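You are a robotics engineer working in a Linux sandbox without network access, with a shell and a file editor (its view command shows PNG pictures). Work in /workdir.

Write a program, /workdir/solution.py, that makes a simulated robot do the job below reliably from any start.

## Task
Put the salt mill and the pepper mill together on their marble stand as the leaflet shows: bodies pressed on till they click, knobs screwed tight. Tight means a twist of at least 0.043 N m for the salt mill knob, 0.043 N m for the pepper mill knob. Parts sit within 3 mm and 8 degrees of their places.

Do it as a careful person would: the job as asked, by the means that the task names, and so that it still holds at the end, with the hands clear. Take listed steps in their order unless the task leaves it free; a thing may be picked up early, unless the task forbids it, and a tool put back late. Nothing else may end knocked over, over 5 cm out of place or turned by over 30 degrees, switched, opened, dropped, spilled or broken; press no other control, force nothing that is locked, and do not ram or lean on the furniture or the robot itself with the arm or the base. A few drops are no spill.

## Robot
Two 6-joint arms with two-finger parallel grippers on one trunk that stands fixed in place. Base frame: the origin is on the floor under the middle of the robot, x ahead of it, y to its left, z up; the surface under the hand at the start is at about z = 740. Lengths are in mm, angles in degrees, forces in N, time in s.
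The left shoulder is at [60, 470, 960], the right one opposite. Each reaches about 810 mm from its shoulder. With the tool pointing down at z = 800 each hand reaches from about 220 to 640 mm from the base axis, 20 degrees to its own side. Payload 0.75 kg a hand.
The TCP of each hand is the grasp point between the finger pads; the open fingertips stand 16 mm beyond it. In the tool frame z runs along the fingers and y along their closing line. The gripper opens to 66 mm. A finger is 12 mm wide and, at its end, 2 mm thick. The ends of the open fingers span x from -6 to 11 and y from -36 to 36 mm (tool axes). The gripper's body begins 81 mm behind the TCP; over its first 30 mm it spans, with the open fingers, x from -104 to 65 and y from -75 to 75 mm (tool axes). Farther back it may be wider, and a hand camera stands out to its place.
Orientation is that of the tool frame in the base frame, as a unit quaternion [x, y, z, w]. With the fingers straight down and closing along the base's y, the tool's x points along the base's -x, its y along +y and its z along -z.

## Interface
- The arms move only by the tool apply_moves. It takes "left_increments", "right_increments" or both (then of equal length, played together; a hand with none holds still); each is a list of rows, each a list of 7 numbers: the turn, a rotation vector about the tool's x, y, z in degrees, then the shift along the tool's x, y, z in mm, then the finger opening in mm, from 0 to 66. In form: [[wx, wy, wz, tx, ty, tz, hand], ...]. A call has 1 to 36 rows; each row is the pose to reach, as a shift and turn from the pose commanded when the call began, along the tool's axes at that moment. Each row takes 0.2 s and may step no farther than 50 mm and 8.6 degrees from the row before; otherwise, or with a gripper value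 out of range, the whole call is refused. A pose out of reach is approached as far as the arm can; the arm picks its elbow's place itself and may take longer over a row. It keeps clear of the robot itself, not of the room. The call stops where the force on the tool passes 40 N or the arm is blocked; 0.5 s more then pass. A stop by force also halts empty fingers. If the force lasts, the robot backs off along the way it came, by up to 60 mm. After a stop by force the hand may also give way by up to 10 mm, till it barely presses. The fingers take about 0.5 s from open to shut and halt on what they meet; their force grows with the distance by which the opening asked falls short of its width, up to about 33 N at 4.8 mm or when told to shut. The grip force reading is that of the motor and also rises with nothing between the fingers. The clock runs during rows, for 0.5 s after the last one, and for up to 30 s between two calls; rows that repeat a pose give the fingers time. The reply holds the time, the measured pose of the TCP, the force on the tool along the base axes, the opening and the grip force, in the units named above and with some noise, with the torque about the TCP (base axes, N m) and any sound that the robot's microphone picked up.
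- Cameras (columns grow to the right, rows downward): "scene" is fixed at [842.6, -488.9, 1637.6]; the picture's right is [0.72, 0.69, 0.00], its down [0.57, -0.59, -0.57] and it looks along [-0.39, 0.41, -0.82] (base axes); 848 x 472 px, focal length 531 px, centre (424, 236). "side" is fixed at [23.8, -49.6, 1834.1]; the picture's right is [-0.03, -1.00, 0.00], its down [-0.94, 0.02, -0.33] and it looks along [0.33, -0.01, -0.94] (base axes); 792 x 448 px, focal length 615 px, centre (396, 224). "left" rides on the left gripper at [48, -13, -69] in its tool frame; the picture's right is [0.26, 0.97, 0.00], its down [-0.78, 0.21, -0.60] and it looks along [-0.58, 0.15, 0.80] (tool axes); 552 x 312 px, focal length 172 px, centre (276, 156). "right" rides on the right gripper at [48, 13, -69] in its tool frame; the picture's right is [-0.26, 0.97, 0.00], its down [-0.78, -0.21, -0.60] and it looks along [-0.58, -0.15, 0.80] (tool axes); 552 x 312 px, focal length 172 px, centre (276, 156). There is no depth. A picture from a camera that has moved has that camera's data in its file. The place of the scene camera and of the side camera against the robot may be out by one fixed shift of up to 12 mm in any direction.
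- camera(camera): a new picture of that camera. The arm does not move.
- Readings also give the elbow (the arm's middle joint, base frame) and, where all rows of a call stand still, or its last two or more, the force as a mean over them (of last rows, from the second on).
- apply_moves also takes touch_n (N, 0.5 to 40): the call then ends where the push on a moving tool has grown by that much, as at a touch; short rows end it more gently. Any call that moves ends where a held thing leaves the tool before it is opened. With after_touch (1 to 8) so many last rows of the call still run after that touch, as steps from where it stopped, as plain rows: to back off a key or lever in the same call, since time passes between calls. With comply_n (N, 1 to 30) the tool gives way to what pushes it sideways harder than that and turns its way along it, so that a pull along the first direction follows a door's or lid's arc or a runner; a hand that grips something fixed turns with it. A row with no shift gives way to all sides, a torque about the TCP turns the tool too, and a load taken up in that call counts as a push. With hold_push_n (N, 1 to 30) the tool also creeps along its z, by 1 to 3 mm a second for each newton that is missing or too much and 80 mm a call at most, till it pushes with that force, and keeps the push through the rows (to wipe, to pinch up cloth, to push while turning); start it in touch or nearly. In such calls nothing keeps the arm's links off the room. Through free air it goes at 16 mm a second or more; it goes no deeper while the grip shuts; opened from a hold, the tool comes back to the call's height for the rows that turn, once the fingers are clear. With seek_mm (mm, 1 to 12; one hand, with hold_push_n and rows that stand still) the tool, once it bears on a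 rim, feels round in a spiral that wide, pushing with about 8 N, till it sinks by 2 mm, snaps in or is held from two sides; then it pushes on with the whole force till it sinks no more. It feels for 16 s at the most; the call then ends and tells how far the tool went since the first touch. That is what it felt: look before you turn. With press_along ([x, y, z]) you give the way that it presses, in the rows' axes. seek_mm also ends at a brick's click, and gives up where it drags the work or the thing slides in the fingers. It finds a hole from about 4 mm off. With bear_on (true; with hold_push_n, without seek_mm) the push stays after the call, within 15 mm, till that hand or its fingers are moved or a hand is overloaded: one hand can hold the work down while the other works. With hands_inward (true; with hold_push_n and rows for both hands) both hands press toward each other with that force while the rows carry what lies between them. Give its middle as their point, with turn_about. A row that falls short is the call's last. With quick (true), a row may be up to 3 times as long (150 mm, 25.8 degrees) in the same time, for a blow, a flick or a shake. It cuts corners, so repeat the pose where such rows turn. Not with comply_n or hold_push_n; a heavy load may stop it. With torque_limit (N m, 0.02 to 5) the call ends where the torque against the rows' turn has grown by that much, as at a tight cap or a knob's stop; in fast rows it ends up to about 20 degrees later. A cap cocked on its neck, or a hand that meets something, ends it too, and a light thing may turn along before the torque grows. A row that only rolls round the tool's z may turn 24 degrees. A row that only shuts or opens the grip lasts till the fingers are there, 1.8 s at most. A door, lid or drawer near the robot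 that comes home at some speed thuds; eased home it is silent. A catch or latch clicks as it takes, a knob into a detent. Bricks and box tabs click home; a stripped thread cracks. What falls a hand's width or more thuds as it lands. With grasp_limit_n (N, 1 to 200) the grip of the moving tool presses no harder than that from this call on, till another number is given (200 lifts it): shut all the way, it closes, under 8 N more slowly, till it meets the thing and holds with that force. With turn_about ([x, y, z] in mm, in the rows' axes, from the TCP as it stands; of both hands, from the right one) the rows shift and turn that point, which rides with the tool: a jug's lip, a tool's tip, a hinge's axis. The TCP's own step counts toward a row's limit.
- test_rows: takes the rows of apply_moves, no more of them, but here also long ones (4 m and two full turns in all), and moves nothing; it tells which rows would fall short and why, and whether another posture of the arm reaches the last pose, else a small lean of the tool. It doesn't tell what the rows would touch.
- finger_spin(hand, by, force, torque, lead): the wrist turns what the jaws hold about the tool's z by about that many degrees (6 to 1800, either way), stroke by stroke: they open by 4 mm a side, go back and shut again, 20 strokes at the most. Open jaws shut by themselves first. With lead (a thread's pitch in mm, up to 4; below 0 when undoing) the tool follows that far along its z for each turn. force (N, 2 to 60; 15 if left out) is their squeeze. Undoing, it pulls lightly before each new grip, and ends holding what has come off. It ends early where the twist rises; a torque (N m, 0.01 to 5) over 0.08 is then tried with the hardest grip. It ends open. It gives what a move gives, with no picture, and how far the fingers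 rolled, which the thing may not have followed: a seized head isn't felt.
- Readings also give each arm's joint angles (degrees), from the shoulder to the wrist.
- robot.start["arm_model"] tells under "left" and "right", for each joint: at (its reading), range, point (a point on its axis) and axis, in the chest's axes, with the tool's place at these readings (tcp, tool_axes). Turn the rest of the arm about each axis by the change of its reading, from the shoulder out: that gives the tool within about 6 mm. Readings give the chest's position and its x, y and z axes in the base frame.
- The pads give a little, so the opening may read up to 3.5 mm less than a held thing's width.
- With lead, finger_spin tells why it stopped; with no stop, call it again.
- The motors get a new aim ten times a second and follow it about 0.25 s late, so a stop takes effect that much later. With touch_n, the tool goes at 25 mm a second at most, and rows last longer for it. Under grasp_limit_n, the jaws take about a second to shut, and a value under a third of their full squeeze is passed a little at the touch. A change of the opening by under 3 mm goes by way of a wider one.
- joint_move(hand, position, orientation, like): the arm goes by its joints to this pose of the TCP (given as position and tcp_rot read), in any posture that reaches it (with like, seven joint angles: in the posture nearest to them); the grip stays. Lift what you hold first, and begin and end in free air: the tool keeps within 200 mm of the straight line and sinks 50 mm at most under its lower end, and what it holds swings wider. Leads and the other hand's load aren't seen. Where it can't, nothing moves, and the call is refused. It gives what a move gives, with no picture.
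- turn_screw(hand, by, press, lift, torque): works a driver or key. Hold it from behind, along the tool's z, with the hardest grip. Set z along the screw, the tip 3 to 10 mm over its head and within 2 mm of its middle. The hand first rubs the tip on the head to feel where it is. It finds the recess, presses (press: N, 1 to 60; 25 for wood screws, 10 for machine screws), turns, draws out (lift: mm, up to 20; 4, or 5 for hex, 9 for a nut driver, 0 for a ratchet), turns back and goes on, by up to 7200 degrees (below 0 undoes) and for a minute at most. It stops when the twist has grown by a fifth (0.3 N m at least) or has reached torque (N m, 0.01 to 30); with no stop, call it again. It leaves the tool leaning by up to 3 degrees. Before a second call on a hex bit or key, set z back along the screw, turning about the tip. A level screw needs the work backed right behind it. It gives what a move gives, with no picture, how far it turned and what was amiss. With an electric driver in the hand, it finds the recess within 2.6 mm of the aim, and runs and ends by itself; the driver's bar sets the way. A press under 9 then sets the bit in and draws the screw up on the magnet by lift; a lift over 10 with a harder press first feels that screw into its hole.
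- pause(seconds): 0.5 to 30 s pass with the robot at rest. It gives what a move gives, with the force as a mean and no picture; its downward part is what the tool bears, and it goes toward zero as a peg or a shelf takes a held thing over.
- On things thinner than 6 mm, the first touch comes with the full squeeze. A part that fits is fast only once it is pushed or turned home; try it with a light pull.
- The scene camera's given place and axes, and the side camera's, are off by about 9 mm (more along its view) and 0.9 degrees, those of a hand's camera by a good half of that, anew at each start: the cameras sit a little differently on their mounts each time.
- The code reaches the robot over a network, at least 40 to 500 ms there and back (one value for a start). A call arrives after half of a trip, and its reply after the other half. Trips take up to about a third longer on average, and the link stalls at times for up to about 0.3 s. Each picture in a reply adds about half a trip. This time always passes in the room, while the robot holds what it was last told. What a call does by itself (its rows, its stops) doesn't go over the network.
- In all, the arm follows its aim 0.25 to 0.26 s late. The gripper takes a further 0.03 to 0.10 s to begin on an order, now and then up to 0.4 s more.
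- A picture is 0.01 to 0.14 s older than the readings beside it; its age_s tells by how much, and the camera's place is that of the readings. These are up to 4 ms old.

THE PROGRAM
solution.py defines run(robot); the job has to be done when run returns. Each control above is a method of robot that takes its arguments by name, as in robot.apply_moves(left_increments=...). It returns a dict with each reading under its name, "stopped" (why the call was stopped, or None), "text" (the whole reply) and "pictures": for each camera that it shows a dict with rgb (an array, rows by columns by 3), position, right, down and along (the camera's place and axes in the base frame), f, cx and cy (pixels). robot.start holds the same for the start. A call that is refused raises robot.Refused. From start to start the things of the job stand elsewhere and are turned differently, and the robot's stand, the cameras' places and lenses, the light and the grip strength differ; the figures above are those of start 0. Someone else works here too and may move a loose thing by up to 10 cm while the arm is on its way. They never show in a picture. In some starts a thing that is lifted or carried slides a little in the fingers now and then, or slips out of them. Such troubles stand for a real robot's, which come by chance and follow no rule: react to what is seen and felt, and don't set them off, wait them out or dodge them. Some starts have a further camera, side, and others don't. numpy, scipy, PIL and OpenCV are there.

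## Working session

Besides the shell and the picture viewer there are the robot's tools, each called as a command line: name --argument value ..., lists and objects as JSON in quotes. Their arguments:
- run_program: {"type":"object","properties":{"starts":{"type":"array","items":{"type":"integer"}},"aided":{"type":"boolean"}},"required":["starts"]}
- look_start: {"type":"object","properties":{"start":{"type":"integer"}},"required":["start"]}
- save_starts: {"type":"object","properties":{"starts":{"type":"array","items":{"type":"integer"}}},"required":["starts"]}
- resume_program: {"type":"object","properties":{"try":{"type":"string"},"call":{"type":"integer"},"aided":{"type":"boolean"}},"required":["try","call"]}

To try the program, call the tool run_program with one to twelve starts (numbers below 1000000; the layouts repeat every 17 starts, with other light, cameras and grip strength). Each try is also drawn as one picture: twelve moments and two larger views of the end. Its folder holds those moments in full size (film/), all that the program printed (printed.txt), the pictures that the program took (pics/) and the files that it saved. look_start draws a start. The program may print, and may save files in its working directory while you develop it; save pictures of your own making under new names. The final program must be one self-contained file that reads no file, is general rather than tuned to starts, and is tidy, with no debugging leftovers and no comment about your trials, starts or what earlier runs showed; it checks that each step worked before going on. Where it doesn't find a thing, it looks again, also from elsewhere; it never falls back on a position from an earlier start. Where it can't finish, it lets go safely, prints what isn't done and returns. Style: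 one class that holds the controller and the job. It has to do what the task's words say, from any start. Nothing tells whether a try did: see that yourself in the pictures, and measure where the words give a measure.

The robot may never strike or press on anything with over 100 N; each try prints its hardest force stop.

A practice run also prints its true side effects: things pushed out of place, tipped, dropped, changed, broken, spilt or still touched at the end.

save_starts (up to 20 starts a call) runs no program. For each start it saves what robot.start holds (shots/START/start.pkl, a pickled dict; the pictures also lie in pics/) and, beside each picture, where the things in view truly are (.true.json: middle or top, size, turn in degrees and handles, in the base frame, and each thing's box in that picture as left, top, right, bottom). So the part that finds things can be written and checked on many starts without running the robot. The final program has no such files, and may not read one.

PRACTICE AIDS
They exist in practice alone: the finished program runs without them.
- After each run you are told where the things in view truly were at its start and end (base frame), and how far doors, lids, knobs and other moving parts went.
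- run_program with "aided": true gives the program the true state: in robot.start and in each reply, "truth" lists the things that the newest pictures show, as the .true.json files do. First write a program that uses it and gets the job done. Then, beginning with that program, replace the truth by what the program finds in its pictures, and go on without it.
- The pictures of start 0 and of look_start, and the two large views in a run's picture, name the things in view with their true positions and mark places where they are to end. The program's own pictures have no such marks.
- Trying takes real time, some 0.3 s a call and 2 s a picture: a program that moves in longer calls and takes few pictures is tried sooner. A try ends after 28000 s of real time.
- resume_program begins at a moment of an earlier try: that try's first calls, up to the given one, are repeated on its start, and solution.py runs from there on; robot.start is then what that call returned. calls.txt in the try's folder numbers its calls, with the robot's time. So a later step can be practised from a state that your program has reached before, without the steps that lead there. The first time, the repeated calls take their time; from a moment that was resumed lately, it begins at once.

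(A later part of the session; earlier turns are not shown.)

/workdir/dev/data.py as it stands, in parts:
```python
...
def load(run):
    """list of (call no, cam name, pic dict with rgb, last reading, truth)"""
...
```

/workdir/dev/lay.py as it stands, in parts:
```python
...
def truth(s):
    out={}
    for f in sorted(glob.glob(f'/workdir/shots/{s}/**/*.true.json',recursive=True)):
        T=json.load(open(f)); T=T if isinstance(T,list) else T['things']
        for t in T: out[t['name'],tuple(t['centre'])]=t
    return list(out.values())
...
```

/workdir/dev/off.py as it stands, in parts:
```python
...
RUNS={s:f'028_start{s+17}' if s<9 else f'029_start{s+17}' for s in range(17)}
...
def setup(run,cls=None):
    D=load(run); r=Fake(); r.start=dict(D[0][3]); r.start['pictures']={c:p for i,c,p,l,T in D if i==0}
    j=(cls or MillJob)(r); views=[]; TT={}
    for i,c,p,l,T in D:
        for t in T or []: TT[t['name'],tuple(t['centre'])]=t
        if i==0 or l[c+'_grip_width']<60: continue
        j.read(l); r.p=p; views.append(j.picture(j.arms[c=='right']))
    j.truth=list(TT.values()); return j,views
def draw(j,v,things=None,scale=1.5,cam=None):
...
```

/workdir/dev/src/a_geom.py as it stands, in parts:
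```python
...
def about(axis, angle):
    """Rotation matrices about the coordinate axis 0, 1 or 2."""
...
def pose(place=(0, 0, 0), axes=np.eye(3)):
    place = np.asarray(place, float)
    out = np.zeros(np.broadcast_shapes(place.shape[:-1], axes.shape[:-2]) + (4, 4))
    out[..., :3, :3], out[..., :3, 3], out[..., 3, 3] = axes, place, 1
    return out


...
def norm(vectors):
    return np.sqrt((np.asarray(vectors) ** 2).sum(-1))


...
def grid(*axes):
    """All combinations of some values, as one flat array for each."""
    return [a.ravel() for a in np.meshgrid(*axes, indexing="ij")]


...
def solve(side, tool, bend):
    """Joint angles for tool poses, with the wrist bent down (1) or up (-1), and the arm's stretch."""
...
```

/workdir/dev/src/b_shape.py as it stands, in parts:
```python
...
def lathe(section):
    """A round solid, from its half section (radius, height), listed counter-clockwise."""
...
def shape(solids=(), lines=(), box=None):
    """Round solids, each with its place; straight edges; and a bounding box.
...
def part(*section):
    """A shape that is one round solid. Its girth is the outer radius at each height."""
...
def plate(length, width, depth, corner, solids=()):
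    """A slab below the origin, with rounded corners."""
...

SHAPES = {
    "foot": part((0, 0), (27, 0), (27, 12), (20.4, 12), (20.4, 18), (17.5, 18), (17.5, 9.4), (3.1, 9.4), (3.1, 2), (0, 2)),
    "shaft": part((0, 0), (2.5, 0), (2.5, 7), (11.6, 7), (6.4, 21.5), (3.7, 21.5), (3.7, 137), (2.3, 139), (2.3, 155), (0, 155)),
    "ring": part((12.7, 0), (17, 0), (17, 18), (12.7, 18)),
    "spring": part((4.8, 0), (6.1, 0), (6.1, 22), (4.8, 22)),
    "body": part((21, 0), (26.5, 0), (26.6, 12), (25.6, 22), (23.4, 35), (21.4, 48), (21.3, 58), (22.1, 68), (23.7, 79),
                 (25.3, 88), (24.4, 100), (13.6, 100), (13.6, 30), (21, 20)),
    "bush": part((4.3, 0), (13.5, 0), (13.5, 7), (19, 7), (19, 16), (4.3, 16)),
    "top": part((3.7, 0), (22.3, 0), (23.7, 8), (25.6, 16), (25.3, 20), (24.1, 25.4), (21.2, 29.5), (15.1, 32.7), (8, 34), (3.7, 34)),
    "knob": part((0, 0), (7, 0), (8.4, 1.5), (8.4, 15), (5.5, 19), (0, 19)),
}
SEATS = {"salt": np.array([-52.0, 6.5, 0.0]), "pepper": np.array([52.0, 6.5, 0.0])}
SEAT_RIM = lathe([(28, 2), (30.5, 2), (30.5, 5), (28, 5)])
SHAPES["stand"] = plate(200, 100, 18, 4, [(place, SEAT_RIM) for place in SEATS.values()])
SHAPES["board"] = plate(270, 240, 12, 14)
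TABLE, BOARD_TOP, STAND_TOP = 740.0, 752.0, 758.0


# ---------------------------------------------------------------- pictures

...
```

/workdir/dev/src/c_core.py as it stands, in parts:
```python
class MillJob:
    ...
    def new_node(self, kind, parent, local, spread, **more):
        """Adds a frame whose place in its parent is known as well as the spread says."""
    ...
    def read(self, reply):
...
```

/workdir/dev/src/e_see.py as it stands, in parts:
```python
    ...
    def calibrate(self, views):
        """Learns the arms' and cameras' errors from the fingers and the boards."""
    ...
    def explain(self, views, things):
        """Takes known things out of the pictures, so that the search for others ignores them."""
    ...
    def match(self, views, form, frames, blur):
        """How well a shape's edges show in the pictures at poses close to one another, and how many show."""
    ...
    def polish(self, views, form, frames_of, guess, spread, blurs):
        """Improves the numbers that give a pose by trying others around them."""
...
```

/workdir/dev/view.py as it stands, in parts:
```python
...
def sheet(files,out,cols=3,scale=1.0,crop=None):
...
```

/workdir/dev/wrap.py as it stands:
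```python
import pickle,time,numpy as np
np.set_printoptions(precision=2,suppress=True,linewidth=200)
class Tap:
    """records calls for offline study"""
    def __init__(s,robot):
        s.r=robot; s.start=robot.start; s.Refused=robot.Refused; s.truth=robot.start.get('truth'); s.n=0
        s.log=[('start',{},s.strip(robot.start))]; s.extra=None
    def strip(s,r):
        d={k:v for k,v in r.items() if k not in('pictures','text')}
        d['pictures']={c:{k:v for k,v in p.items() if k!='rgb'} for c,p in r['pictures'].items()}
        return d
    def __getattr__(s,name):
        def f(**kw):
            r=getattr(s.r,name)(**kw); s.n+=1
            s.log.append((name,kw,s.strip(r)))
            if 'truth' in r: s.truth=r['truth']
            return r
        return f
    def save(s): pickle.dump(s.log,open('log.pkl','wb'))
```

```bash
cd /workdir/dev; cat t7.py t4.py lay.py data.py view.py exp.py; python -c "
import lay
for t in lay.truth(0): print(t)" 2>&1 | head -30
```

```text
from off import *
for s in map(int,sys.argv[1:]):
    j,V=setup(RUNS[s]); j.calibrate(V); j.explain(V,[]); D=j.unexplained(V); print('start',s,(D<1).mean())
    for k in ('body','shaft','foot','top','bush','ring','knob','spring'):
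        t=time.time(); C=j.candidates(V,SHAPES[k],D,np.zeros((1,2)),5); txt=''
        for c in sorted(C,key=lambda c:-c.match):
            m=apply(c.frame,c.form.middle); n=min(j.truth,key=lambda t:norm(t['centre'][:2]-m[:2])); d=norm(n['centre']-m)
            txt+=' | %.2f %4d %s%s %2.0f t%.0f/%d'%(c.match,c.count,n['name'][0],n['name'].split()[-1][:3],d,lean(c.frame),n['tilt'])
        print('%-6s %.1fs'%(k,time.time()-t),txt)
from off import *
class J(MillJob):
    def track(s,v,n,*a,**k):
        m=MillJob.track(s,v,n,*a,**k)
        if m is not None: s.ms.append(m)
        return m
for s in map(int,sys.argv[1:]):
    j,V=setup(RUNS[s],J); j.ms=[]; t=time.time()
    try: j.calibrate(V)
    except Unfinished as e: print(s,e,j.ms); continue
    print(s,'%.1fs'%(time.time()-t),[b.local[:2,3].round(0).tolist() for b in j.all_of('board')],np.percentile(j.ms[2:],[10,50]),j.ms[0].round(2),j.ms[1].round(2),j.arms[0].offsets,j.arms[1].offsets)
sheet([draw(j,v,scale=1) for v in V[:9]],'/workdir/v/a.png',3)
from base import *
import json,glob
def truth(s):
    out={}
    for f in sorted(glob.glob(f'/workdir/shots/{s}/**/*.true.json',recursive=True)):
        T=json.load(open(f)); T=T if isinstance(T,list) else T['things']
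        for t in T: out[t['name'],tuple(t['centre'])]=t
    return list(out.values())
if __name__=='__main__':
  for s in range(17):
    T=truth(s); st=[t for t in T if 'stand' in t['name']][0]; txt=f"{s:2d} stand {st['centre'][0]:.0f},{st['centre'][1]:.0f} yaw {st['yaw']:.0f} "
    for sg,n in((-1,'S'),(1,'P')):
        p=np.array(st['centre'])+rot([0,0,st['yaw']])@[sg*52,7,0]
        txt+=f" {n}: L{np.linalg.norm((p-SH['left'])[:2]):.0f} R{np.linalg.norm((p-SH['right'])[:2]):.0f}"
    print(txt)
    print('     ',' '.join((t['name'][0].upper() if t['name'][0]!='m' else '')+t['name'].split()[-1][:3]+':%.0f/%.0f'%(np.linalg.norm((t['centre']-SH['left'])[:2])/10,np.linalg.norm((t['centre']-SH['right'])[:2])/10)+('t%d'%t['tilt'] if t['tilt'] else '') for t in sorted(T,key=lambda t:t['name']) if t is not st))
import pickle,glob,cv2,numpy as np,json,os
def load(run):
    """list of (call no, cam name, pic dict with rgb, last reading, truth)"""
    L=pickle.load(open(f'/workdir/runs/{run}/log.pkl','rb')); out=[]; last=None
    F={c:sorted(glob.glob(f'/workdir/runs/{run}/pics/*_{c}.png'),key=lambda f:int(os.path.basename(f).split('_')[0])) for c in ('left','right','scene','side')}
    for i,(n,kw,r) in enumerate(L):
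        if 'left_position' in r: last=r
        for c,p in r['pictures'].items():
            p=dict(p); p['rgb']=cv2.imread(F[c].pop(0))[:,:,::-1].copy()
            out.append((i,c,p,last,r.get('truth')))
    return out
def proj(p,X):
    d=np.asarray(X,float)-p['position']; z=d@p['along']
    return np.stack([p['cx']+p['f']*(d@p['right'])/z,p['cy']+p['f']*(d@p['down'])/z],-1),z
import sys,glob,cv2,numpy as np,os
def sheet(files,out,cols=3,scale=1.0,crop=None):
    ims=[]
    for f in files:
        im=cv2.imread(f) if isinstance(f,str) else f
        if crop: im=im[crop[1]:crop[3],crop[0]:crop[2]]
        if scale!=1: im=cv2.resize(im,None,fx=scale,fy=scale,interpolation=cv2.INTER_CUBIC)
        im=im.copy()
        if isinstance(f,str): cv2.putText(im,os.path.basename(f)[:-4],(4,14),0,.5,(0,255,0),1)
        ims.append(im)
    H=max(i.shape[0] for i in ims);W=max(i.shape[1] for i in ims)
    ims=[cv2.copyMakeBorder(i,0,H-i.shape[0],0,W-i.shape[1],0) for i in ims]
    while len(ims)%cols: ims.append(ims[0]*0)
    cv2.imwrite(out,np.vstack([np.hstack(ims[i:i+cols]) for i in range(0,len(ims),cols)]))
from base import *
OFF=np.array([0,-2.8,0])
class Ex(Rob):
    def setup(s,run):
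        C=pickle.load(open('/workdir/dev/cal.pkl','rb')); s.dq={h:C[run,h][:6] for h in ('left','right')}
        s.std=set(s.last)|{'truth'}
    def true(s,h):
        k=s.kin[h]; q=s.q(h); p0,R0=k.fk(q); p1,R1=k.fk(q+s.dq[h])
        R=R1@R0.T@s.ori(h); return s.pos(h)+p1-p0+R@OFF,R
    def toread(s,h,p,R):
        k=s.kin[h]; q=k.ik(p-R@OFF,R,s.q(h)); return k.fk(q-s.dq[h])
    def sync(s,h): s.cmd[h]=[s.pos(h),s.ori(h)]
    def go(s,h,p,R,up=0,**kw):
        """relative move so that measured pose ends near target"""
        pr,Rr=s.toread(h,np.array(p,float),R)
        assert reach(h,pr,Rr)<603,reach(h,pr,Rr)
        s.sync(h); return s.line(h,pr+[0,0,up],Rr,**kw)
    def jgo(s,h,p,R):
        pr,Rr=s.toread(h,np.array(p,float),R)
        assert reach(h,pr,Rr)<603,reach(h,pr,Rr)
        return s.jmove(h,pr+[0,0,8],Rr)
    def shift(s,h,d,w=(0,0,0),**kw):
        s.sync(h); pt,Rt=s.true(h); pr,Rr=s.toread(h,pt+d,rot(w)@Rt); p0,R0=s.toread(h,pt,Rt); s.cmd[h]=[p0,R0]
        return s.line(h,pr,Rr,**kw)
    def swing(s,h,e,P,dz=0,**kw):
        pt,Rt=s.true(h); W=pt-199.7*Rt[:,2]; a=P-W
        d=np.r_[e,-(a[:2]@e)/a[2]]; w=np.degrees(np.cross(a,d)/(a@a))
        return s.shift(h,W+rot(w)@(pt-W)-pt+[0,0,dz],w,**kw)
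    def fine(s,h,off,xy,tol=.5,n=6):
        for i in range(n+1):
            pt,Rt=s.true(h); P=pt+Rt@off; e=np.array(xy[:2])-P[:2]
            if np.hypot(*e)<tol or i==n: break
            s.swing(h,e*.85,P)
        print('  fine',i,e,round(P[2],1)); return P
    def lower(s,h,off,xy,z,tol=.5,step=10):
        for i in range(14):
            pt,Rt=s.true(h); P=pt+Rt@off; e=np.array(xy[:2])-P[:2]; dz=z-P[2]
            if dz>-1.5: break
            dz=max(dz*.8,dz-0,-40) if dz<-8 else dz
            dz=dz+4 if dz<-12 else dz
            if np.hypot(*e)>4: s.shift(h,np.r_[e,dz],step=step)
            else: s.swing(h,e*.85,P,dz,step=step)
        return s.fine(h,off,xy,tol)
    def show(s,h,tag,*names):
        r=s.last; pt,Rt=s.true(h)
        print('#%d'%s.n,tag,np.round(pt,1),'F',r[h+'_wrist_force'],'g',r[h+'_grip_width'],r[h+'_finger_force'],r['stopped'] or '',
          {k:v for k,v in r.items() if k not in s.std and 'allow' not in k and 'mean force' not in k} or '')
        for n in names:
            t=s.thing(n,pt); print('      ',n,t and (t['centre'],t['yaw'],t['tilt'],t['foot_top_z']))
    def grab(s,h,g,**kw): return s.rows(h,[tuple(s.cmd[h])],grip=g,**kw)
    def pick(s,h,c,ztcp,R,op=66,high=1010,**kw):
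        s.grip[h]=op
        s.jgo(h,[c[0],c[1],high],R); s.grab(h,op)
        s.lower(h,np.zeros(3),c,ztcp+25,2,30)
        s.lower(h,np.zeros(3),c,ztcp,.7)
        s.grab(h,0,**kw)
    def up(s,h,z):
        for i in range(3):
            dz=z-s.true(h)[0][2]
            if dz<8: break
            s.shift(h,[0,0,dz+12],step=15)
    def offset(s,h,name,H):
        pt,Rt=s.true(h); t=s.thing(name,pt); return Rt.T@(np.array(t['centre'])-[0,0,H/2]-pt)
    def push(s,h,n=8,rows=3,**kw):
        s.sync(h); a=s.true(h)[1].T@[0,0,-1.]
        return s.rows(h,[tuple(s.cmd[h])]*rows,hold_push_n=n,press_along=list(map(float,a)),**kw)
    def jstep(s,h,P,e,dz,n=1,**kw):
        """shoulder down by dz, wrist takes out lateral error e of point P"""
        k=s.kin[h]; q=k.ik(s.pos(h),s.ori(h),s.q(h)); p,R,Jm=k.fk(q+s.dq[h],True)
        Jp=Jm[:3]+np.cross(np.radians(Jm[3:].T),P-p).T
        d=np.zeros(6); d[1]=dz/Jp[2,1]
        A=Jp[:2][:,[3,4]]; d[[3,4]]=np.linalg.solve(A.T@A+.1*np.eye(2),A.T@e)
        d[5]=-(Jm[5]@d)/Jm[5,5]
        s.cmd[h]=list(k.fk(q)); return s.rows(h,[k.fk(q+d*(i+1)/n) for i in range(n)],**kw)
    def sink(s,h,off,xy,z,name=None,step=2.5,stall=10,n=40):
        lag=0; pt,Rt=s.true(h); P=pt+Rt@off
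        for i in range(n):
            e=np.array(xy[:2])-P[:2]; z0=P[2]
            s.jstep(h,P,np.clip(e*.7,-1.5,1.5),-step)
            pt,Rt=s.true(h); P=pt+Rt@off; lag=max(0,lag+step-(z0-P[2]))
            t=s.thing(name,pt) if name else None
            print('   sink',np.round(P-np.r_[xy[:2],0],1),'lag %.1f'%lag,s.last[h+'_wrist_force'],t and (t['centre'],t['tilt']),s.last.get('heard',''))
            if P[2]<z or lag>stall: break
    def level(s,h,R,P_off):
        pt,Rt=s.true(h); w=rvec(R@Rt.T); P=pt+Rt@P_off
        s.shift(h,P+rot(w)@(pt-P)-pt,w)
    def place(s,h,off,xy,z,R,tol=.6):
        """bring point off to (xy,z) from above, keeping orientation R"""
        for i in range(14):
            pt,Rt=s.true(h); P=pt+Rt@off; e=np.array(xy[:2])-P[:2]; dz=z-P[2]; w=rvec(R@Rt.T)
            if dz>-1.5: break
            dz=dz*.6 if dz<-10 else dz*.9
            if dz<-4 and (np.hypot(*e)>2 or np.linalg.norm(w)>.8): s.shift(h,P+rot(w)@(pt-P)-pt+np.r_[e,dz],w,step=8)
            else: s.swing(h,e*.7,P,dz,step=4)
        P=s.fine(h,off,xy,tol); print('  w',rvec(R@s.true(h)[1].T)); return P
    def fetch(s,h,N,dz,TL,op=66,force=25,near=None,high=1010,az=None):
        t=s.thing(N,near); c=np.array(t['centre']); R=tool(azim(h,c) if az is None else az,TL); s.grip[h]=op
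        s.jgo(h,[c[0],c[1],high],R); s.grab(h,op)
        s.place(h,np.zeros(3),c,c[2]+dz,R,.8); s.grab(h,0,grasp_limit_n=force); s.show(h,'grab',N)
        s.R0=s.true(h)[1]; s.ax=s.R0.T@[0,0,1.]; s.az0=azim(h,c) if az is None else az
    def carry(s,h,N,H,xy,z,zsafe,az=None):
        pt,Rt=s.true(h); off=Rt.T@(np.array(s.thing(N,pt)['centre'])-pt)-s.ax*H/2
        s.up(h,zsafe-(Rt@off)[2]); R=rot([0,0,(azim(h,xy) if az is None else az)-s.az0])@s.R0
        s.jgo(h,np.r_[xy[:2],zsafe]-R@off,R); offs=[]
        for zz in (z+25,z+8,z):
            pt,Rt=s.true(h); offs.append(Rt.T@(np.array(s.thing(N,pt)['centre'])-pt)-s.ax*H/2); off=np.mean(offs,0)
            s.place(h,off,xy,zz,R,3 if zz>z else .6)
        s.show(h,'over',N); s.R=R; return off
    def tip(s,h,N,H):
        pt,Rt=s.true(h); t=s.thing(N,pt); c=np.array(t['centre']); a=np.radians(azim(h,c)); rad=np.array([np.cos(a),np.sin(a),0])
        sg=np.sign((c-pt-s.R@s.off0)@rad+1e-9) if t['tilt'] else 0
        return Rt.T@(c-pt+H/2*(sg*np.sin(np.radians(t['tilt']))*rad-[0,0,1]))
    def slide(s,h,off,xy,z,N,step=8,stall=14):
        lag=0
        for i in range(40):
            pt,Rt=s.true(h); P=pt+Rt@off; e=np.array(xy[:2])-P[:2]; dz=max(-step,z-P[2]-1); w=rvec(s.R@Rt.T)*.5
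            if P[2]<z or lag>stall: break
            s.shift(h,P+rot(w)@(pt-P)-pt+np.r_[e*.6,dz],w,step=4)
            pt,Rt=s.true(h); P2=pt+Rt@off; lag=max(0,lag-dz-(P[2]-P2[2]))
            t=s.thing(N,pt); sh=s.thing('pepper mill shaft')
            if i%3==0 or lag>5: print('   sl',np.round(P2-np.r_[xy[:2],0],1),'lag %.1f'%lag,s.last[h+'_wrist_force'][2],t and (t['centre'],t['tilt']),sh and sh['tilt'],s.last.get('heard',''))
{'name': 'marble mill stand', 'centre': [482.0, -81.0, 751.0], 'size': [200.0, 100.0, 23.0], 'yaw': 13.0, 'tilt': 0, 'foot_top_z': [740.0, 763.0], 'box': [372, 132, 449, 241]}
{'name': 'salt mill foot', 'centre': [362.0, 270.0, 761.0], 'size': [54.0, 54.0, 18.0], 'yaw': 146.0, 'tilt': 0, 'foot_top_z': [752.0, 770.0], 'box': [202, 233, 233, 264]}
{'name': 'salt mill shaft', 'centre': [536.0, 223.0, 831.0], 'size': [23.0, 23.0, 155.0], 'yaw': -90.0, 'tilt': 0, 'foot_top_z': [754.0, 909.0], 'box': [228, 121, 255, 165]}
{'name': 'salt burr ring', 'centre': [330.0, 41.0, 749.0], 'size': [34.0, 34.0, 18.0], 'yaw': 53.0, 'tilt': 0, 'foot_top_z': [740.0, 758.0], 'box': [335, 254, 354, 274]}
{'name': 'mill spring', 'centre': [417.0, 208.0, 763.0], 'size': [12.0, 12.0, 22.0], 'yaw': -153.0, 'tilt': 0, 'foot_top_z': [752.0, 774.0], 'box': [248, 213, 258, 223]}
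{'name': 'mill bush', 'centre': [499.0, 65.0, 748.0], 'size': [38.0, 38.0, 16.0], 'yaw': -45.0, 'tilt': 0, 'foot_top_z': [740.0, 756.0]}
{'name': 'salt mill top', 'centre': [410.0, 405.0, 757.0], 'size': [52.0, 52.0, 34.0], 'yaw': -112.0, 'tilt': 0, 'foot_top_z': [740.0, 774.0], 'box': [130, 211, 161, 238]}
{'name': 'pepper mill foot', 'centre': [325.0, -133.0, 749.0], 'size': [54.0, 54.0, 18.0], 'yaw': -13.0, 'tilt': 0, 'foot_top_z': [740.0, 758.0], 'box': [426, 250, 456, 280]}
{'name': 'pepper mill shaft', 'centre': [536.0, -313.0, 831.0], 'size': [23.0, 23.0, 155.0], 'yaw': -90.0, 'tilt': 0, 'foot_top_z': [754.0, 909.0], 'box': [525, 115, 550, 160]}
{'name': 'pepper burr ring', 'centre': [357.0, -275.0, 761.0], 'size': [34.0, 34.0, 18.0], 'yaw': 36.0, 'tilt': 0, 'foot_top_z': [752.0, 770.0], 'box': [509, 234, 529, 255]}
{'name': 'mill spring', 'centre': [533.0, -465.0, 751.0], 'size': [12.0, 12.0, 22.0], 'yaw': -47.0, 'tilt': 0, 'foot_top_z': [740.0, 762.0], 'box': [603, 151, 613, 162]}
{'name': 'mill bush', 'centre': [451.0, -399.0, 760.0], 'size': [38.0, 38.0, 16.0], 'yaw': 152.0, 'tilt': 0, 'foot_top_z': [752.0, 768.0], 'box': [570, 184, 592, 205]}
{'name': 'pepper mill top', 'centre': [561.0, -228.0, 769.0], 'size': [52.0, 52.0, 34.0], 'yaw': -18.0, 'tilt': 0, 'foot_top_z': [752.0, 786.0], 'box': [472, 128, 499, 157]}
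{'name': 'salt mill body', 'centre': [575.0, 394.0, 790.0], 'size': [54.0, 54.0, 100.0], 'yaw': -20.0, 'tilt': 0, 'foot_top_z': [740.0, 840.0], 'box': [131, 111, 178, 161]}
{'name': 'salt mill knob', 'centre': [474.0, 193.0, 762.0], 'size': [17.0, 17.0, 19.0], 'yaw': 158.0, 'tilt': 0, 'foot_top_z': [752.0, 771.0]}
{'name': 'pepper mill body', 'centre': [456.0, -493.0, 790.0], 'size': [54.0, 54.0, 100.0], 'yaw': -56.0, 'tilt': 0, 'foot_top_z': [740.0, 840.0], 'box': [612, 161, 661, 209]}
```

View /workdir/start0/pics/000_scene.png

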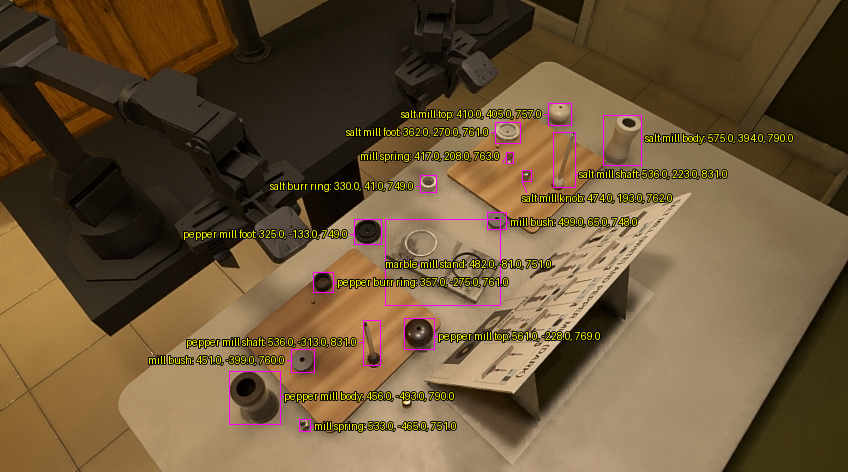

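```bash
cd /workdir/dev; python - <<'E'
import re
p='src/b_shape.py'; s=open(p).read()
a=s.index('SHAPES = {'); b=s.index('TABLE, BOARD_TOP')
s=s[:a]+'''SHAPES = {
    "foot": part((0, 0), (26.2, 0), (27, 1), (27, 11.8), (20.3, 11.8), (20.3, 18), (17.8, 18), (17.8, 10), (3.1, 10),
                 (3.1, 2), (0, 2)),
    "shaft": part((0, 0), (2.5, 0), (2.5, 6.7), (11.6, 6.7), (6.4, 21.5), (3.9, 21.5), (3.9, 137), (2.3, 139),
                  (2.3, 155), (0, 155)),
    "ring": part((12.7, 0.4), (16.8, 0.4), (17, 18), (12.7, 18)),
    "spring": part((4.8, 0), (6.1, 0), (6.1, 22), (4.8, 22)),
    "body": part((21, 0), (26.5, 0), (26.4, 12), (25.3, 22), (23.1, 35), (21.2, 48), (21.3, 58), (22.3, 68),
                 (23.9, 79), (25.3, 88), (24.4, 100), (13.6, 99.8), (13.6, 30), (21, 20)),
    "bush": part((3.9, 0), (13.5, 0), (13.5, 7.3), (19, 7.3), (19, 16), (3.9, 16)),
    "top": part((3.2, 0), (22.3, 0), (23.7, 8), (25.6, 16), (25.3, 20), (24.1, 25.4), (21.2, 29.5), (15.1, 32.7),
                (8, 34), (3.2, 34)),
    "knob": part((0, 0), (6.7, 0), (8.4, 1.5), (8.4, 14.7), (5.5, 18.6), (0, 18.6)),
}
SEATS = {"salt": np.array([-52.0, 6.4, 0.0]), "pepper": np.array([52.0, 6.4, 0.0])}
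SEAT_RIM = lathe([(28, 2), (30.8, 2), (30.8, 4.9), (28, 4.9)])
SHAPES["stand"] = plate(199.4, 99.4, 17.5, 4, [(place, SEAT_RIM) for place in SEATS.values()])
SHAPES["board"] = plate(270, 240, 12, 14)
'''+s[b:]
open(p,'w').write(s)
E
python lay.py | cut -c1-230; grep -h -i "leaflet" -r /workdir/runs/028_start1*/*.txt 2>/dev/null | head -3; python - <<'E'
import sys; sys.path.insert(0,'/workdir/dev')
from off import *
for s in range(17):
    D=load(RUNS[s]); TT={}
    for i,c,p,l,T in D:
        for t in T or []: TT[t['name'],tuple(t['centre'])]=t
    print(s,len(TT),[(t['name'][:7],t['centre'],t['size'],t['yaw']) for t in TT.values() if 'leaf' in t['name'] or 'board' in t['name']])
E
```

```text
 0 stand 482,-81 yaw 13  S: L668 R533 P: L711 R623
      bus:60/69 bus:95/40 spr:44/77 spr:105/47 Prin:80/36 Pbod:104/40 Pfoo:66/43 Psha:92/50 Ptop:86/56 Srin:51/58 Sbod:52/101 Sfoo:36/80 Skno:50/78 Ssha:54/84 Stop:36/94
 1 stand 494,-21 yaw 23  S: L634 R580 P: L667 R675
      bus:61/46 bus:99/46t37 spr:59/90 spr:83/47 Prin:73/35 Pbod:100/38 Pfoo:73/47 Psha:87/52 Ptop:88/43 Srin:41/99 Sbod:44/69 Sfoo:53/55 Skno:46/101 Ssha:52/88 Stop:54/71t16
 2 stand 331,-54 yaw -89  S: L547 R544 P: L640 R459
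      bus:33/90t11 bus:96/56 spr:50/84 spr:98/54t90 Prin:78/59 Pbod:96/42 Pfoo:71/67 Psha:92/50 Ptop:98/30t17 Srin:34/76 Sbod:44/77 Sfoo:62/72t16 Skno:38/69 Ssha:54/84 Stop:61/91
 3 stand 404,-59 yaw 179  S: L667 R565 P: L610 R499
      bus:40/81 bus:56/62 spr:50/57 spr:80/57 Prin:86/28 Pbod:111/59t91 Pfoo:73/40 Psha:92/50 Ptop:89/36 Srin:61/94 Sbod:49/104t91 Sfoo:63/70 Skno:70/63 Ssha:54/84 Stop:28/89
 4 stand 506,54 yaw -100  S: L589 R737 P: L645 R648
      bus:52/55 bus:46/64 spr:34/75 spr:65/42 Prin:63/49 Pbod:89/62 Pfoo:94/42 Psha:83/54 Ptop:92/32 Srin:55/106 Sbod:44/89 Sfoo:38/103 Skno:59/86 Ssha:50/92 Stop:27/88t17
 5 stand 522,44 yaw 98  S: L665 R653 P: L584 R721
      bus:55/54 bus:78/45 spr:46/59 spr:79/36 Prin:65/49 Pbod:88/63 Pfoo:94/41 Psha:83/54 Ptop:89/52 Srin:49/66 Sbod:47/108 Sfoo:35/90 Skno:42/63 Ssha:50/91 Stop:51/98
 6 stand 396,6 yaw 113  S: L622 R551 P: L521 R606
      bus:32/87 bus:73/35 spr:54/83 spr:76/56 Prin:92/55 Pbod:94/41 Pfoo:79/29t27 Psha:85/47 Ptop:97/31 Srin:33/98 Sbod:31/73 Sfoo:61/72 Skno:43/84 Ssha:47/86 Stop:53/94
 7 stand 470,51 yaw -5  S: L543 R642 P: L622 R698
      bus:56/101 bus:77/38 spr:43/63 spr:63/58 Prin:90/42 Pbod:99/49 Pfoo:74/65t18 Psha:83/54 Ptop:83/32 Srin:28/88t30 Sbod:43/106 Sfoo:42/96 Skno:61/54 Ssha:50/92 Stop:54/106
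 8 stand 504,104 yaw -90  S: L550 R772 P: L615 R690
      bus:35/74 bus:88/38 spr:45/92 spr:81/63 Prin:55/62 Pbod:91/52 Pfoo:85/31 Psha:79/57 Ptop:75/65 Srin:52/86 Sbod:43/102 Sfoo:36/108 Skno:40/65 Ssha:48/97 Stop:29/94
 9 stand 507,41 yaw -88  S: L589 R722 P: L662 R647
      bus:47/61 bus:97/46 spr:55/62 spr:64/41 Prin:61/54 Pbod:81/46 Pfoo:72/49 Psha:85/54 Ptop:93/31 Srin:27/93t29 Sbod:50/104 Sfoo:32/79t18 Skno:68/74 Ssha:49/93 Stop:39/96
10 stand 477,-42 yaw -99  S: L632 R645 P: L701 R560
      bus:54/98t11 bus:69/72 spr:37/68 spr:84/27 Prin:100/54t90 Pbod:79/46 Pfoo:64/46 Psha:92/50 Ptop:95/25 Srin:50/67 Sbod:46/97 Sfoo:55/55 Skno:42/87 Ssha:54/84 Stop:32/86
11 stand 395,55 yaw -41  S: L481 R639 P: L584 R624
      bus:22/92t34 bus:73/57 spr:36/99 spr:90/36t90 Prin:86/32 Pbod:91/55 Pfoo:79/44 Psha:80/50 Ptop:86/25t18 Srin:29/80 Sbod:53/98 Sfoo:35/73 Skno:28/92 Ssha:45/90 Stop:39/84
12 stand 419,0 yaw 168  S: L636 R609 P: L558 R565
      bus:39/70 bus:67/37t11 spr:58/46 spr:100/42 Prin:95/44 Pbod:98/52 Pfoo:75/47 Psha:89/45 Ptop:94/26 Srin:54/83 Sbod:56/98t91 Sfoo:29/86 Skno:67/48 Ssha:49/81 Stop:38/88
13 stand 494,-40 yaw -80  S: L629 R647 P: L718 R589
      bus:43/95 bus:63/46 spr:49/75 spr:103/55 Prin:85/42 Pbod:108/47 Pfoo:79/47 Psha:92/50 Ptop:99/33t17 Srin:58/55 Sbod:61/91 Sfoo:30/90 Skno:44/62 Ssha:54/84 Stop:49/98t17
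14 stand 497,112 yaw -92  S: L541 R775 P: L603 R690
      bus:53/92 bus:63/43 spr:33/84 spr:70/38 Prin:75/67t31 Pbod:86/45 Pfoo:48/60 Psha:79/57 Ptop:71/52 Srin:59/85 Sbod:37/108 Sfoo:40/71 Skno:36/77 Ssha:49/97 Stop:53/113
15 stand 372,-37 yaw -60  S: L544 R563 P: L648 R521
      bus:74/64 bus:105/48t37 spr:44/68 spr:99/53 Prin:95/56 Pbod:103/27t91 Pfoo:88/40 Psha:92/50 Ptop:96/40 Srin:37/92 Sbod:26/92t91 Sfoo:32/77 Skno:48/97 Ssha:54/84 Stop:41/85
16 stand 496,56 yaw -179  S: L644 R713 P: L571 R645
      bus:38/86 bus:94/50 spr:45/72 spr:94/38 Prin:101/46 Pbod:65/53 Pfoo:101/64 Psha:90/57 Ptop:106/57 Srin:51/77 Sbod:63/106 Sfoo:46/96 Skno:56/87 Ssha:56/91 Stop:32/92t21
0 16 []
1 16 []
2 16 []
3 17 []
4 16 []
5 16 []
6 16 []
7 16 []
8 16 []
9 16 []
10 16 []
11 16 []
12 16 []
13 16 []
14 16 []
15 16 []
16 17 []
```

```bash
cd /workdir/dev; cat > t9.py <<'E'
from off import *
ims=[]
for s in (0,6):
    j,V=setup(RUNS[s])
    for i in (4,5,14): ims.append(cv2.resize((255*(V[i].rgb[:,:,::-1]/255.)**.7).astype(np.uint8),None,fx=1.2,fy=1.2))
sheet(ims,'/workdir/v/a.png',3)
E
python t9.py
```

```text
(no output)
```

View /workdir/v/a.png

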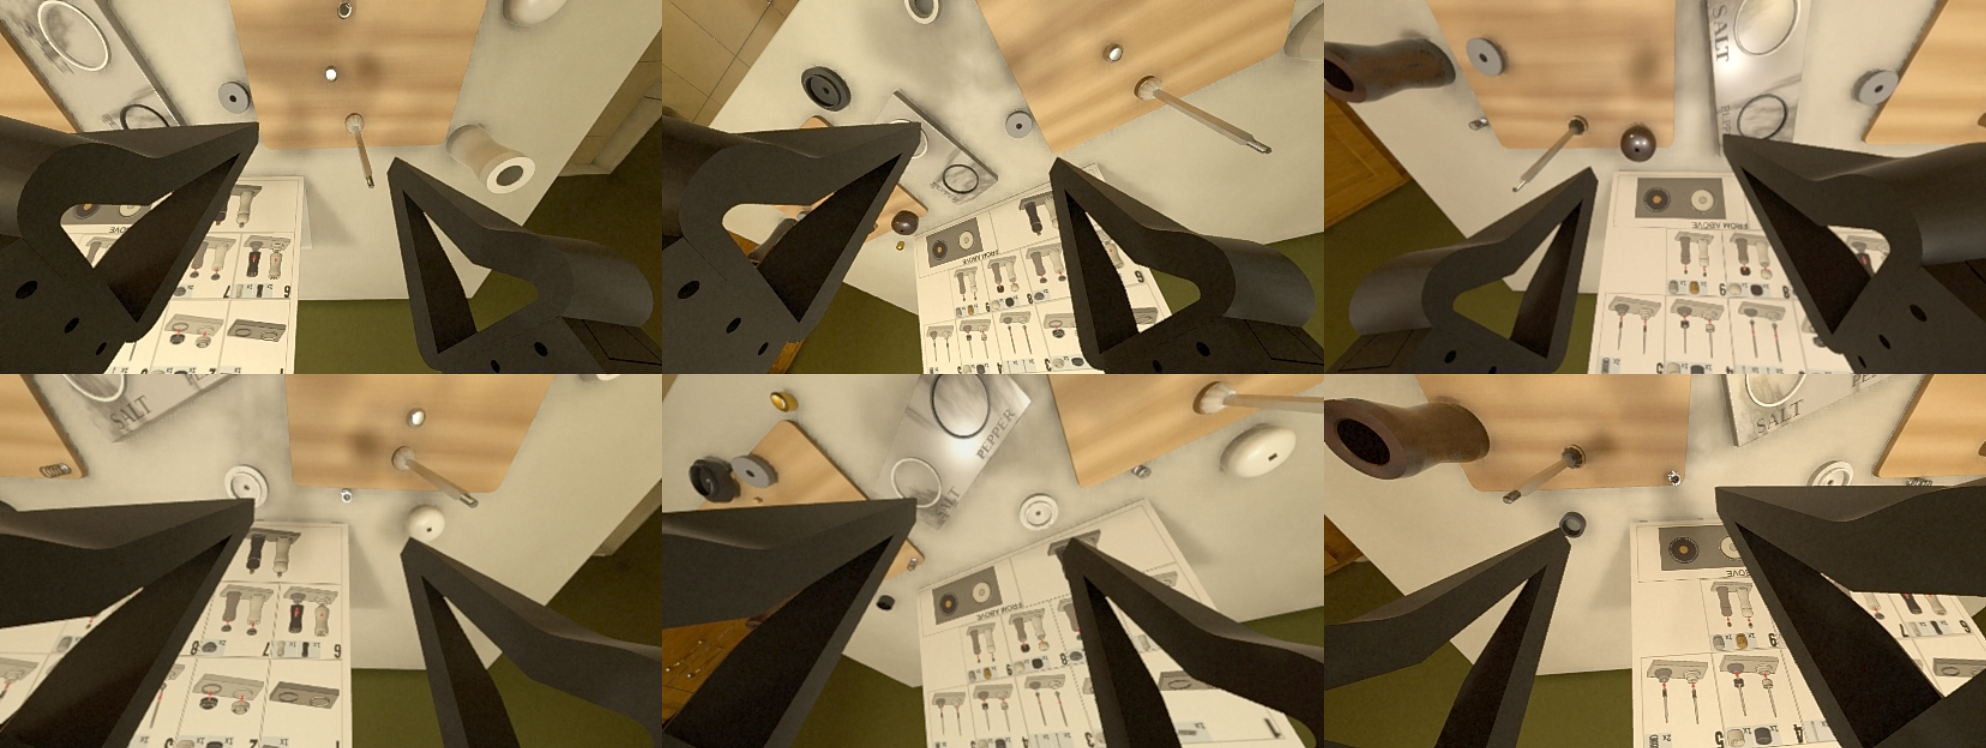

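```bash
cd /workdir/dev; cat > t9.py <<'E'
from off import *
def leaf(w): return shape(lines=[[(0,-w,0),(0,w,0),-UP,0*UP],[(0,-w,0),(0,-w,297),(0,-1,0),0*UP],[(0,w,0),(0,w,297),(0,1,0),0*UP]],box=np.array([[0,-w,0],[60,w,297]]))
ims=[]
for s in range(0,17,2):
    j,V=setup(RUNS[s]); j.calibrate(V); j.explain(V,[]); t=time.time()
    fr=lambda T: pose(np.c_[T[:,:2],TABLE+T[:,4]],about(2,T[:,2])@about(1,T[:,3]))
    F=leaf(210); x,y=grid(np.arange(500,760,5),np.arange(-200,200,5)); best=[]
    for yaw in (-8,-4,0,4,8):
        T=np.c_[x,y,0*x+yaw,0*x+27,0*x]; m,c=j.match(V,F,fr(T),2); best.append((m.max(),T[m.argmax()]))
    g=max(best,key=lambda b:b[0])[1]
    R=[(j.polish(V,leaf(w),fr,g.astype(float),np.array([4,4,2,3,2.]),(2,1,1,1,1,0,0)),w) for w in (204,207,210,213,216)]
    r,w=max(R,key=lambda r:r[0].match)
    print(s,'%.1fs'%(time.time()-t),np.array([b[0] for b in best]),w,r.guess,'%.2f'%r.match,r.count)
    if s in (0,6):
        th=j.new_node('leaflet',None,r.frame,[1]*6,form=r.form); ims+=[draw(j,V[i],[th],1) for i in (4,5,14)]
sheet(ims,'/workdir/v/a.png',3)
E
python t9.py
```

```text
0 2.2s [0.29 0.43 0.54 0.38 0.24] 210 [621.86 -67.01  -0.99  27.85   1.57] 0.68 467.373046875
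2 2.4s [0.22 0.32 0.44 0.39 0.25] 210 [616.65 -27.61   0.81  29.47   3.01] 0.59 471.4130859375
4 2.1s [0.29 0.42 0.52 0.39 0.26] 213 [629.06  51.48  -0.99  29.01   0.73] 0.64 471.9716796875
6 1.6s [0.23 0.37 0.5  0.39 0.24] 210 [581.7    6.52   0.06  27.42   0.97] 0.65 513.0390625
8 2.1s [0.27 0.4  0.51 0.39 0.28] 210 [627.99  99.47  -0.33  27.93   2.06] 0.63 500.279296875
10 2.1s [0.25 0.37 0.49 0.4  0.26] 210 [627.2  -39.79   0.32  29.37   4.89] 0.64 507.3408203125
12 1.6s [0.31 0.41 0.37 0.25 0.17] 213 [574.91 -50.14  -2.86  28.39   1.78] 0.56 511.86328125
14 1.8s [0.26 0.38 0.46 0.34 0.25] 210 [627.8   99.09  -0.62  28.49   2.38] 0.59 474.0810546875
16 1.9s [0.19 0.25 0.36 0.47 0.44] 210 [671.78  61.07   5.13  26.86   0.36] 0.60 440.6484375
```

View /workdir/start0/pics/000_side.png

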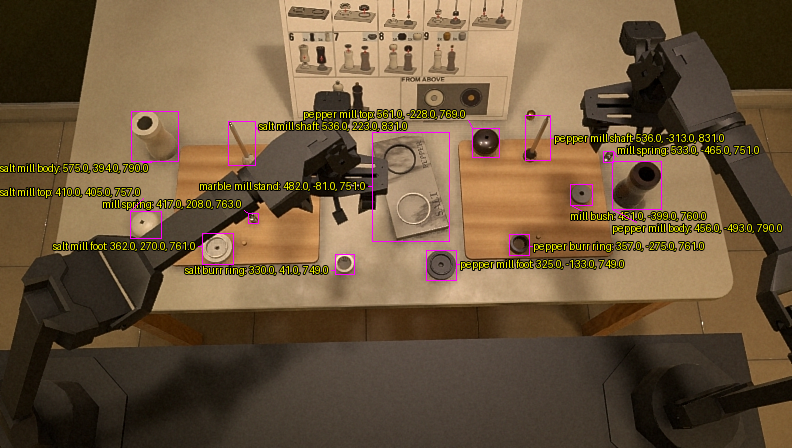

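```bash
cd /workdir; ls runs/026*; cat start0/pics/000_scene.json; echo; cat start0/pics/000_side.json; echo; tail -40 runs/026*/solution.py 2>/dev/null
```

```text
calls.txt
film
film.png
log.pkl
pics
printed.txt
solution.py
{"position": [842.6, -488.9, 1637.6], "right": [0.7226, 0.6913, 0.0], "down": [0.5678, -0.5936, -0.5703], "along": [-0.3942, 0.4121, -0.8214], "f": 530.9, "cx": 424.0, "cy": 236.0, "age_s": 0.113}
{"position": [23.8, -49.6, 1834.1], "right": [-0.0253, -0.9997, 0.0], "down": [-0.9441, 0.0239, -0.3288], "along": [0.3287, -0.0083, -0.9444], "f": 615.4, "cx": 396.0, "cy": 224.0, "age_s": 0.104}
import sys; sys.path.insert(0,'/workdir/dev')
from exp import *
import exp
def run(robot):
    b=Ex(robot); b.setup('007_start0'); h='right'; b.grip[h]=28; exp.OFF[:]=[0,-1,0]
    S='pepper mill top'; N='pepper mill knob'; B='pepper mill body'
    b.shift(h,[0,0,45],step=10)
    G=np.array([0,0,10.]); C=np.array([532,-64,0.])
    L='left'; R=tool(-55,90); k=b.kin[L]
    q=k.ik(C+[0,0,990]-R@[0,0,60],R,[48,30,70,0,-30,0]); print(q)
    pr,Rr=k.fk(q-b.dq[L])
    b.call('joint_move',hand=L,position=list(pr),orientation=list(Rot.from_matrix(Rr).as_quat()),like=list(np.insert(q,2,0)))
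    print(b.q(L))
    b.place(L,G,C-R@[0,0,50],892,R,2); b.cam(L)
    b.shift(L,R@[0,0,50],step=8); b.fine(L,G,C,1); b.cam(L); b.grab(L,0,grasp_limit_n=20); b.show(L,'hold',S)
    def pose(az,z):
        R=tool(az,22); return b.toread(h,C+[0,0,z]-R@G,R)
    def st(tag):
        pt,Rt=b.true(h); k,s,o=b.thing(N),b.thing(S),b.thing(B); r=b.last
        print(tag,np.round(pt+Rt@G-C,1),'az %.1f'%np.degrees(np.arctan2(-Rt[0,1],Rt[1,1])),'k',k and (k['centre'][2],k['yaw']),'s',s and s['yaw'],'Mz',r[h+'_moment'][2],r['left_moment'][2],r.get('heard',''),(r['stopped'] or '')[:150])
    bias=np.array([1.5,1.3,6]); z=921
    p,R=pose(65,z+40); b.jmove(h,p+bias,R); p,R=pose(65,z); b.line(h,p+bias,R,step=8); st('start'); b.cam(L); b.cam('scene')
    for i,(f,tq) in enumerate([(15,.03),(15,.03),(15,.05),(15,.05),(15,.07),(15,.1),(3,None),(5,None),(8,None),(12,None),(20,.2),(33,None),(33,None)]):
        b.grab(h,0,grasp_limit_n=f); st('  grip')
        r=b.rows(h,[(p+bias,R) for p,R in (pose(a,z) for a in np.linspace(65,15,21)[1:])],**({'torque_limit':tq} if tq else {})); st('t%d %s %s'%(i,f,tq))
        if r['stopped']: b.sync(h)
        b.grab(h,28); b.sync(h)
        p,R=pose(65,z); b.jmove(h,p+bias,R)
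    b.save()
```

```bash
cd /workdir; python - <<'E'
import json,numpy as np
def ray(n,u,v):
    p=json.load(open(f'start0/pics/000_{n}.json')); d=np.array(p['along'])+np.array(p['right'])*(u-p['cx'])/p['f']+np.array(p['down'])*(v-p['cy'])/p['f']; return np.array(p['position']),d/np.linalg.norm(d)
def tri(*R):
    A=sum(np.eye(3)-np.outer(d,d) for o,d in R); b=sum((np.eye(3)-np.outer(d,d))@o for o,d in R); return np.linalg.solve(A,b)
print(tri(ray('side',742,333),ray('scene',108,318)))
for z in (820,840,860):
    o,d=ray('side',742,333); print(o+d*(z-o[2])/d[2]); o,d=ray('side',603,395); print('  plate',o+d*(z+15-o[2])/d[2])
E
grep -n "knob\|stroke" -i runs/025*/solution.py | head; tail -25 runs/025*/solution.py; head -c 1500 runs/026*/printed.txt
```

```text
[ 177.90528737 -588.60015773  837.28304532]
[ 172.73941718 -622.2064793   820.        ]
  plate [  79.60680717 -375.56307941  835.        ]
[ 169.80204577 -610.9135796   840.        ]
  plate [  78.4896656 -369.0379452  855.       ]
[ 166.86467436 -599.6206799   860.        ]
  plate [  77.37252403 -362.512811    875.        ]
import sys; sys.path.insert(0,'/workdir/dev')
from base import *
def run(robot):
    b=Rob(robot); h='right'
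    b.jmove('left',[200,600,1080],DOWN)
    p=robot.start['pictures']['side']; v=np.array(p['along']); c=np.array(p['position'])+v*680
    z=np.array([0,1.,0]); z-=v*(z@v); z/=np.linalg.norm(z)
    R0=np.c_[v,np.cross(z,v),z]
    for a in (0,90,170):
        R=R0@rot([0,0,a]); b.jmove(h,c+R[:,2]*80,R)
        for g in (66,16):
            b.rows(h,[tuple(b.cmd[h])],grip=g); b.cam('side')
    R=np.c_[z,np.cross(-v,z),-v]; b.jmove(h,c+R[:,2]*80,R)
    for g in (66,16):
        b.rows(h,[tuple(b.cmd[h])],grip=g); b.cam('side')
    b.save()
[ 44.84  34.38  93.43 -16.29 -38.91  12.77]
[ 45.1  34.1  95.1 -16.6 -39.5  14.3]
  fine 2 [ 1.27 -0.  ] 876.0
  w [-6.7  -4.98 -0.41]
  fine 3 [-0.86 -0.14] 885.5
#15 hold [526.8 -55.7 885.3] F [-5.5, 6.1, 3.5] g 50.4 18.8  
       pepper mill top ([534.0, -63.0, 888.0], 113.0, 0, [871.0, 905.0])
start [  1.2  -1.1 913.4] az 65.3 k (915.0, 141.0) s 113.0 Mz 0.09 -0.05  
  grip [  0.1  -0.1 914.9] az 65.2 k (915.0, 143.0) s 114.0 Mz 0.04 -0.02 pop 
t0 15 0.03 [ -0.9  -0.1 914.9] az 50.7 k (915.0, 129.0) s 114.0 Mz -0.03 -0.01 snap stopped in row 8 (right hand): the torque grew by the amount asked; the commanded pose is now the measured one
  grip [ -1.3  -1.  915.8] az 65.0 k (915.0, 131.0) s 113.0 Mz 0.02 -0.02  
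t1 15 0.03 [ -0.4   0.1 915.4] az 44.5 k (915.0, 122.0) s 114.0 Mz -0.02 0.0  stopped in row 11 (right hand): the torque grew by the amount asked; the commanded pose is now the measured one
  grip [ -0.4  -0.1 916.7] az 65.1 k (915.0, 124.0) s 114.0 Mz 0.09 0.0  
t2 15 0.05 [ -0.    0.8 915.4] az 36.3 k (915.0, 120.0) s 114.0 Mz 0.06 -0.04  stopped in row 13 (right hand): the torque grew by the amount asked; the commanded pose is now the measured one
  grip [ -0.2  -0.1 916.2] az 64.9 k (915.0, 123.0) s 114.0 Mz 0.09 -0.03  
t3 15 0.05 [  0.2   0.8 915.4] az 37.2 k (915.0, 120.0) s 114.0 Mz 0.0 0.01  stopped in row 13 (right hand): the torque grew by the amount asked; the commanded pose is now the measured one
  grip [ -0.3   0.  916.5] az 64.8 k (915.0, 123.0) s 11
```

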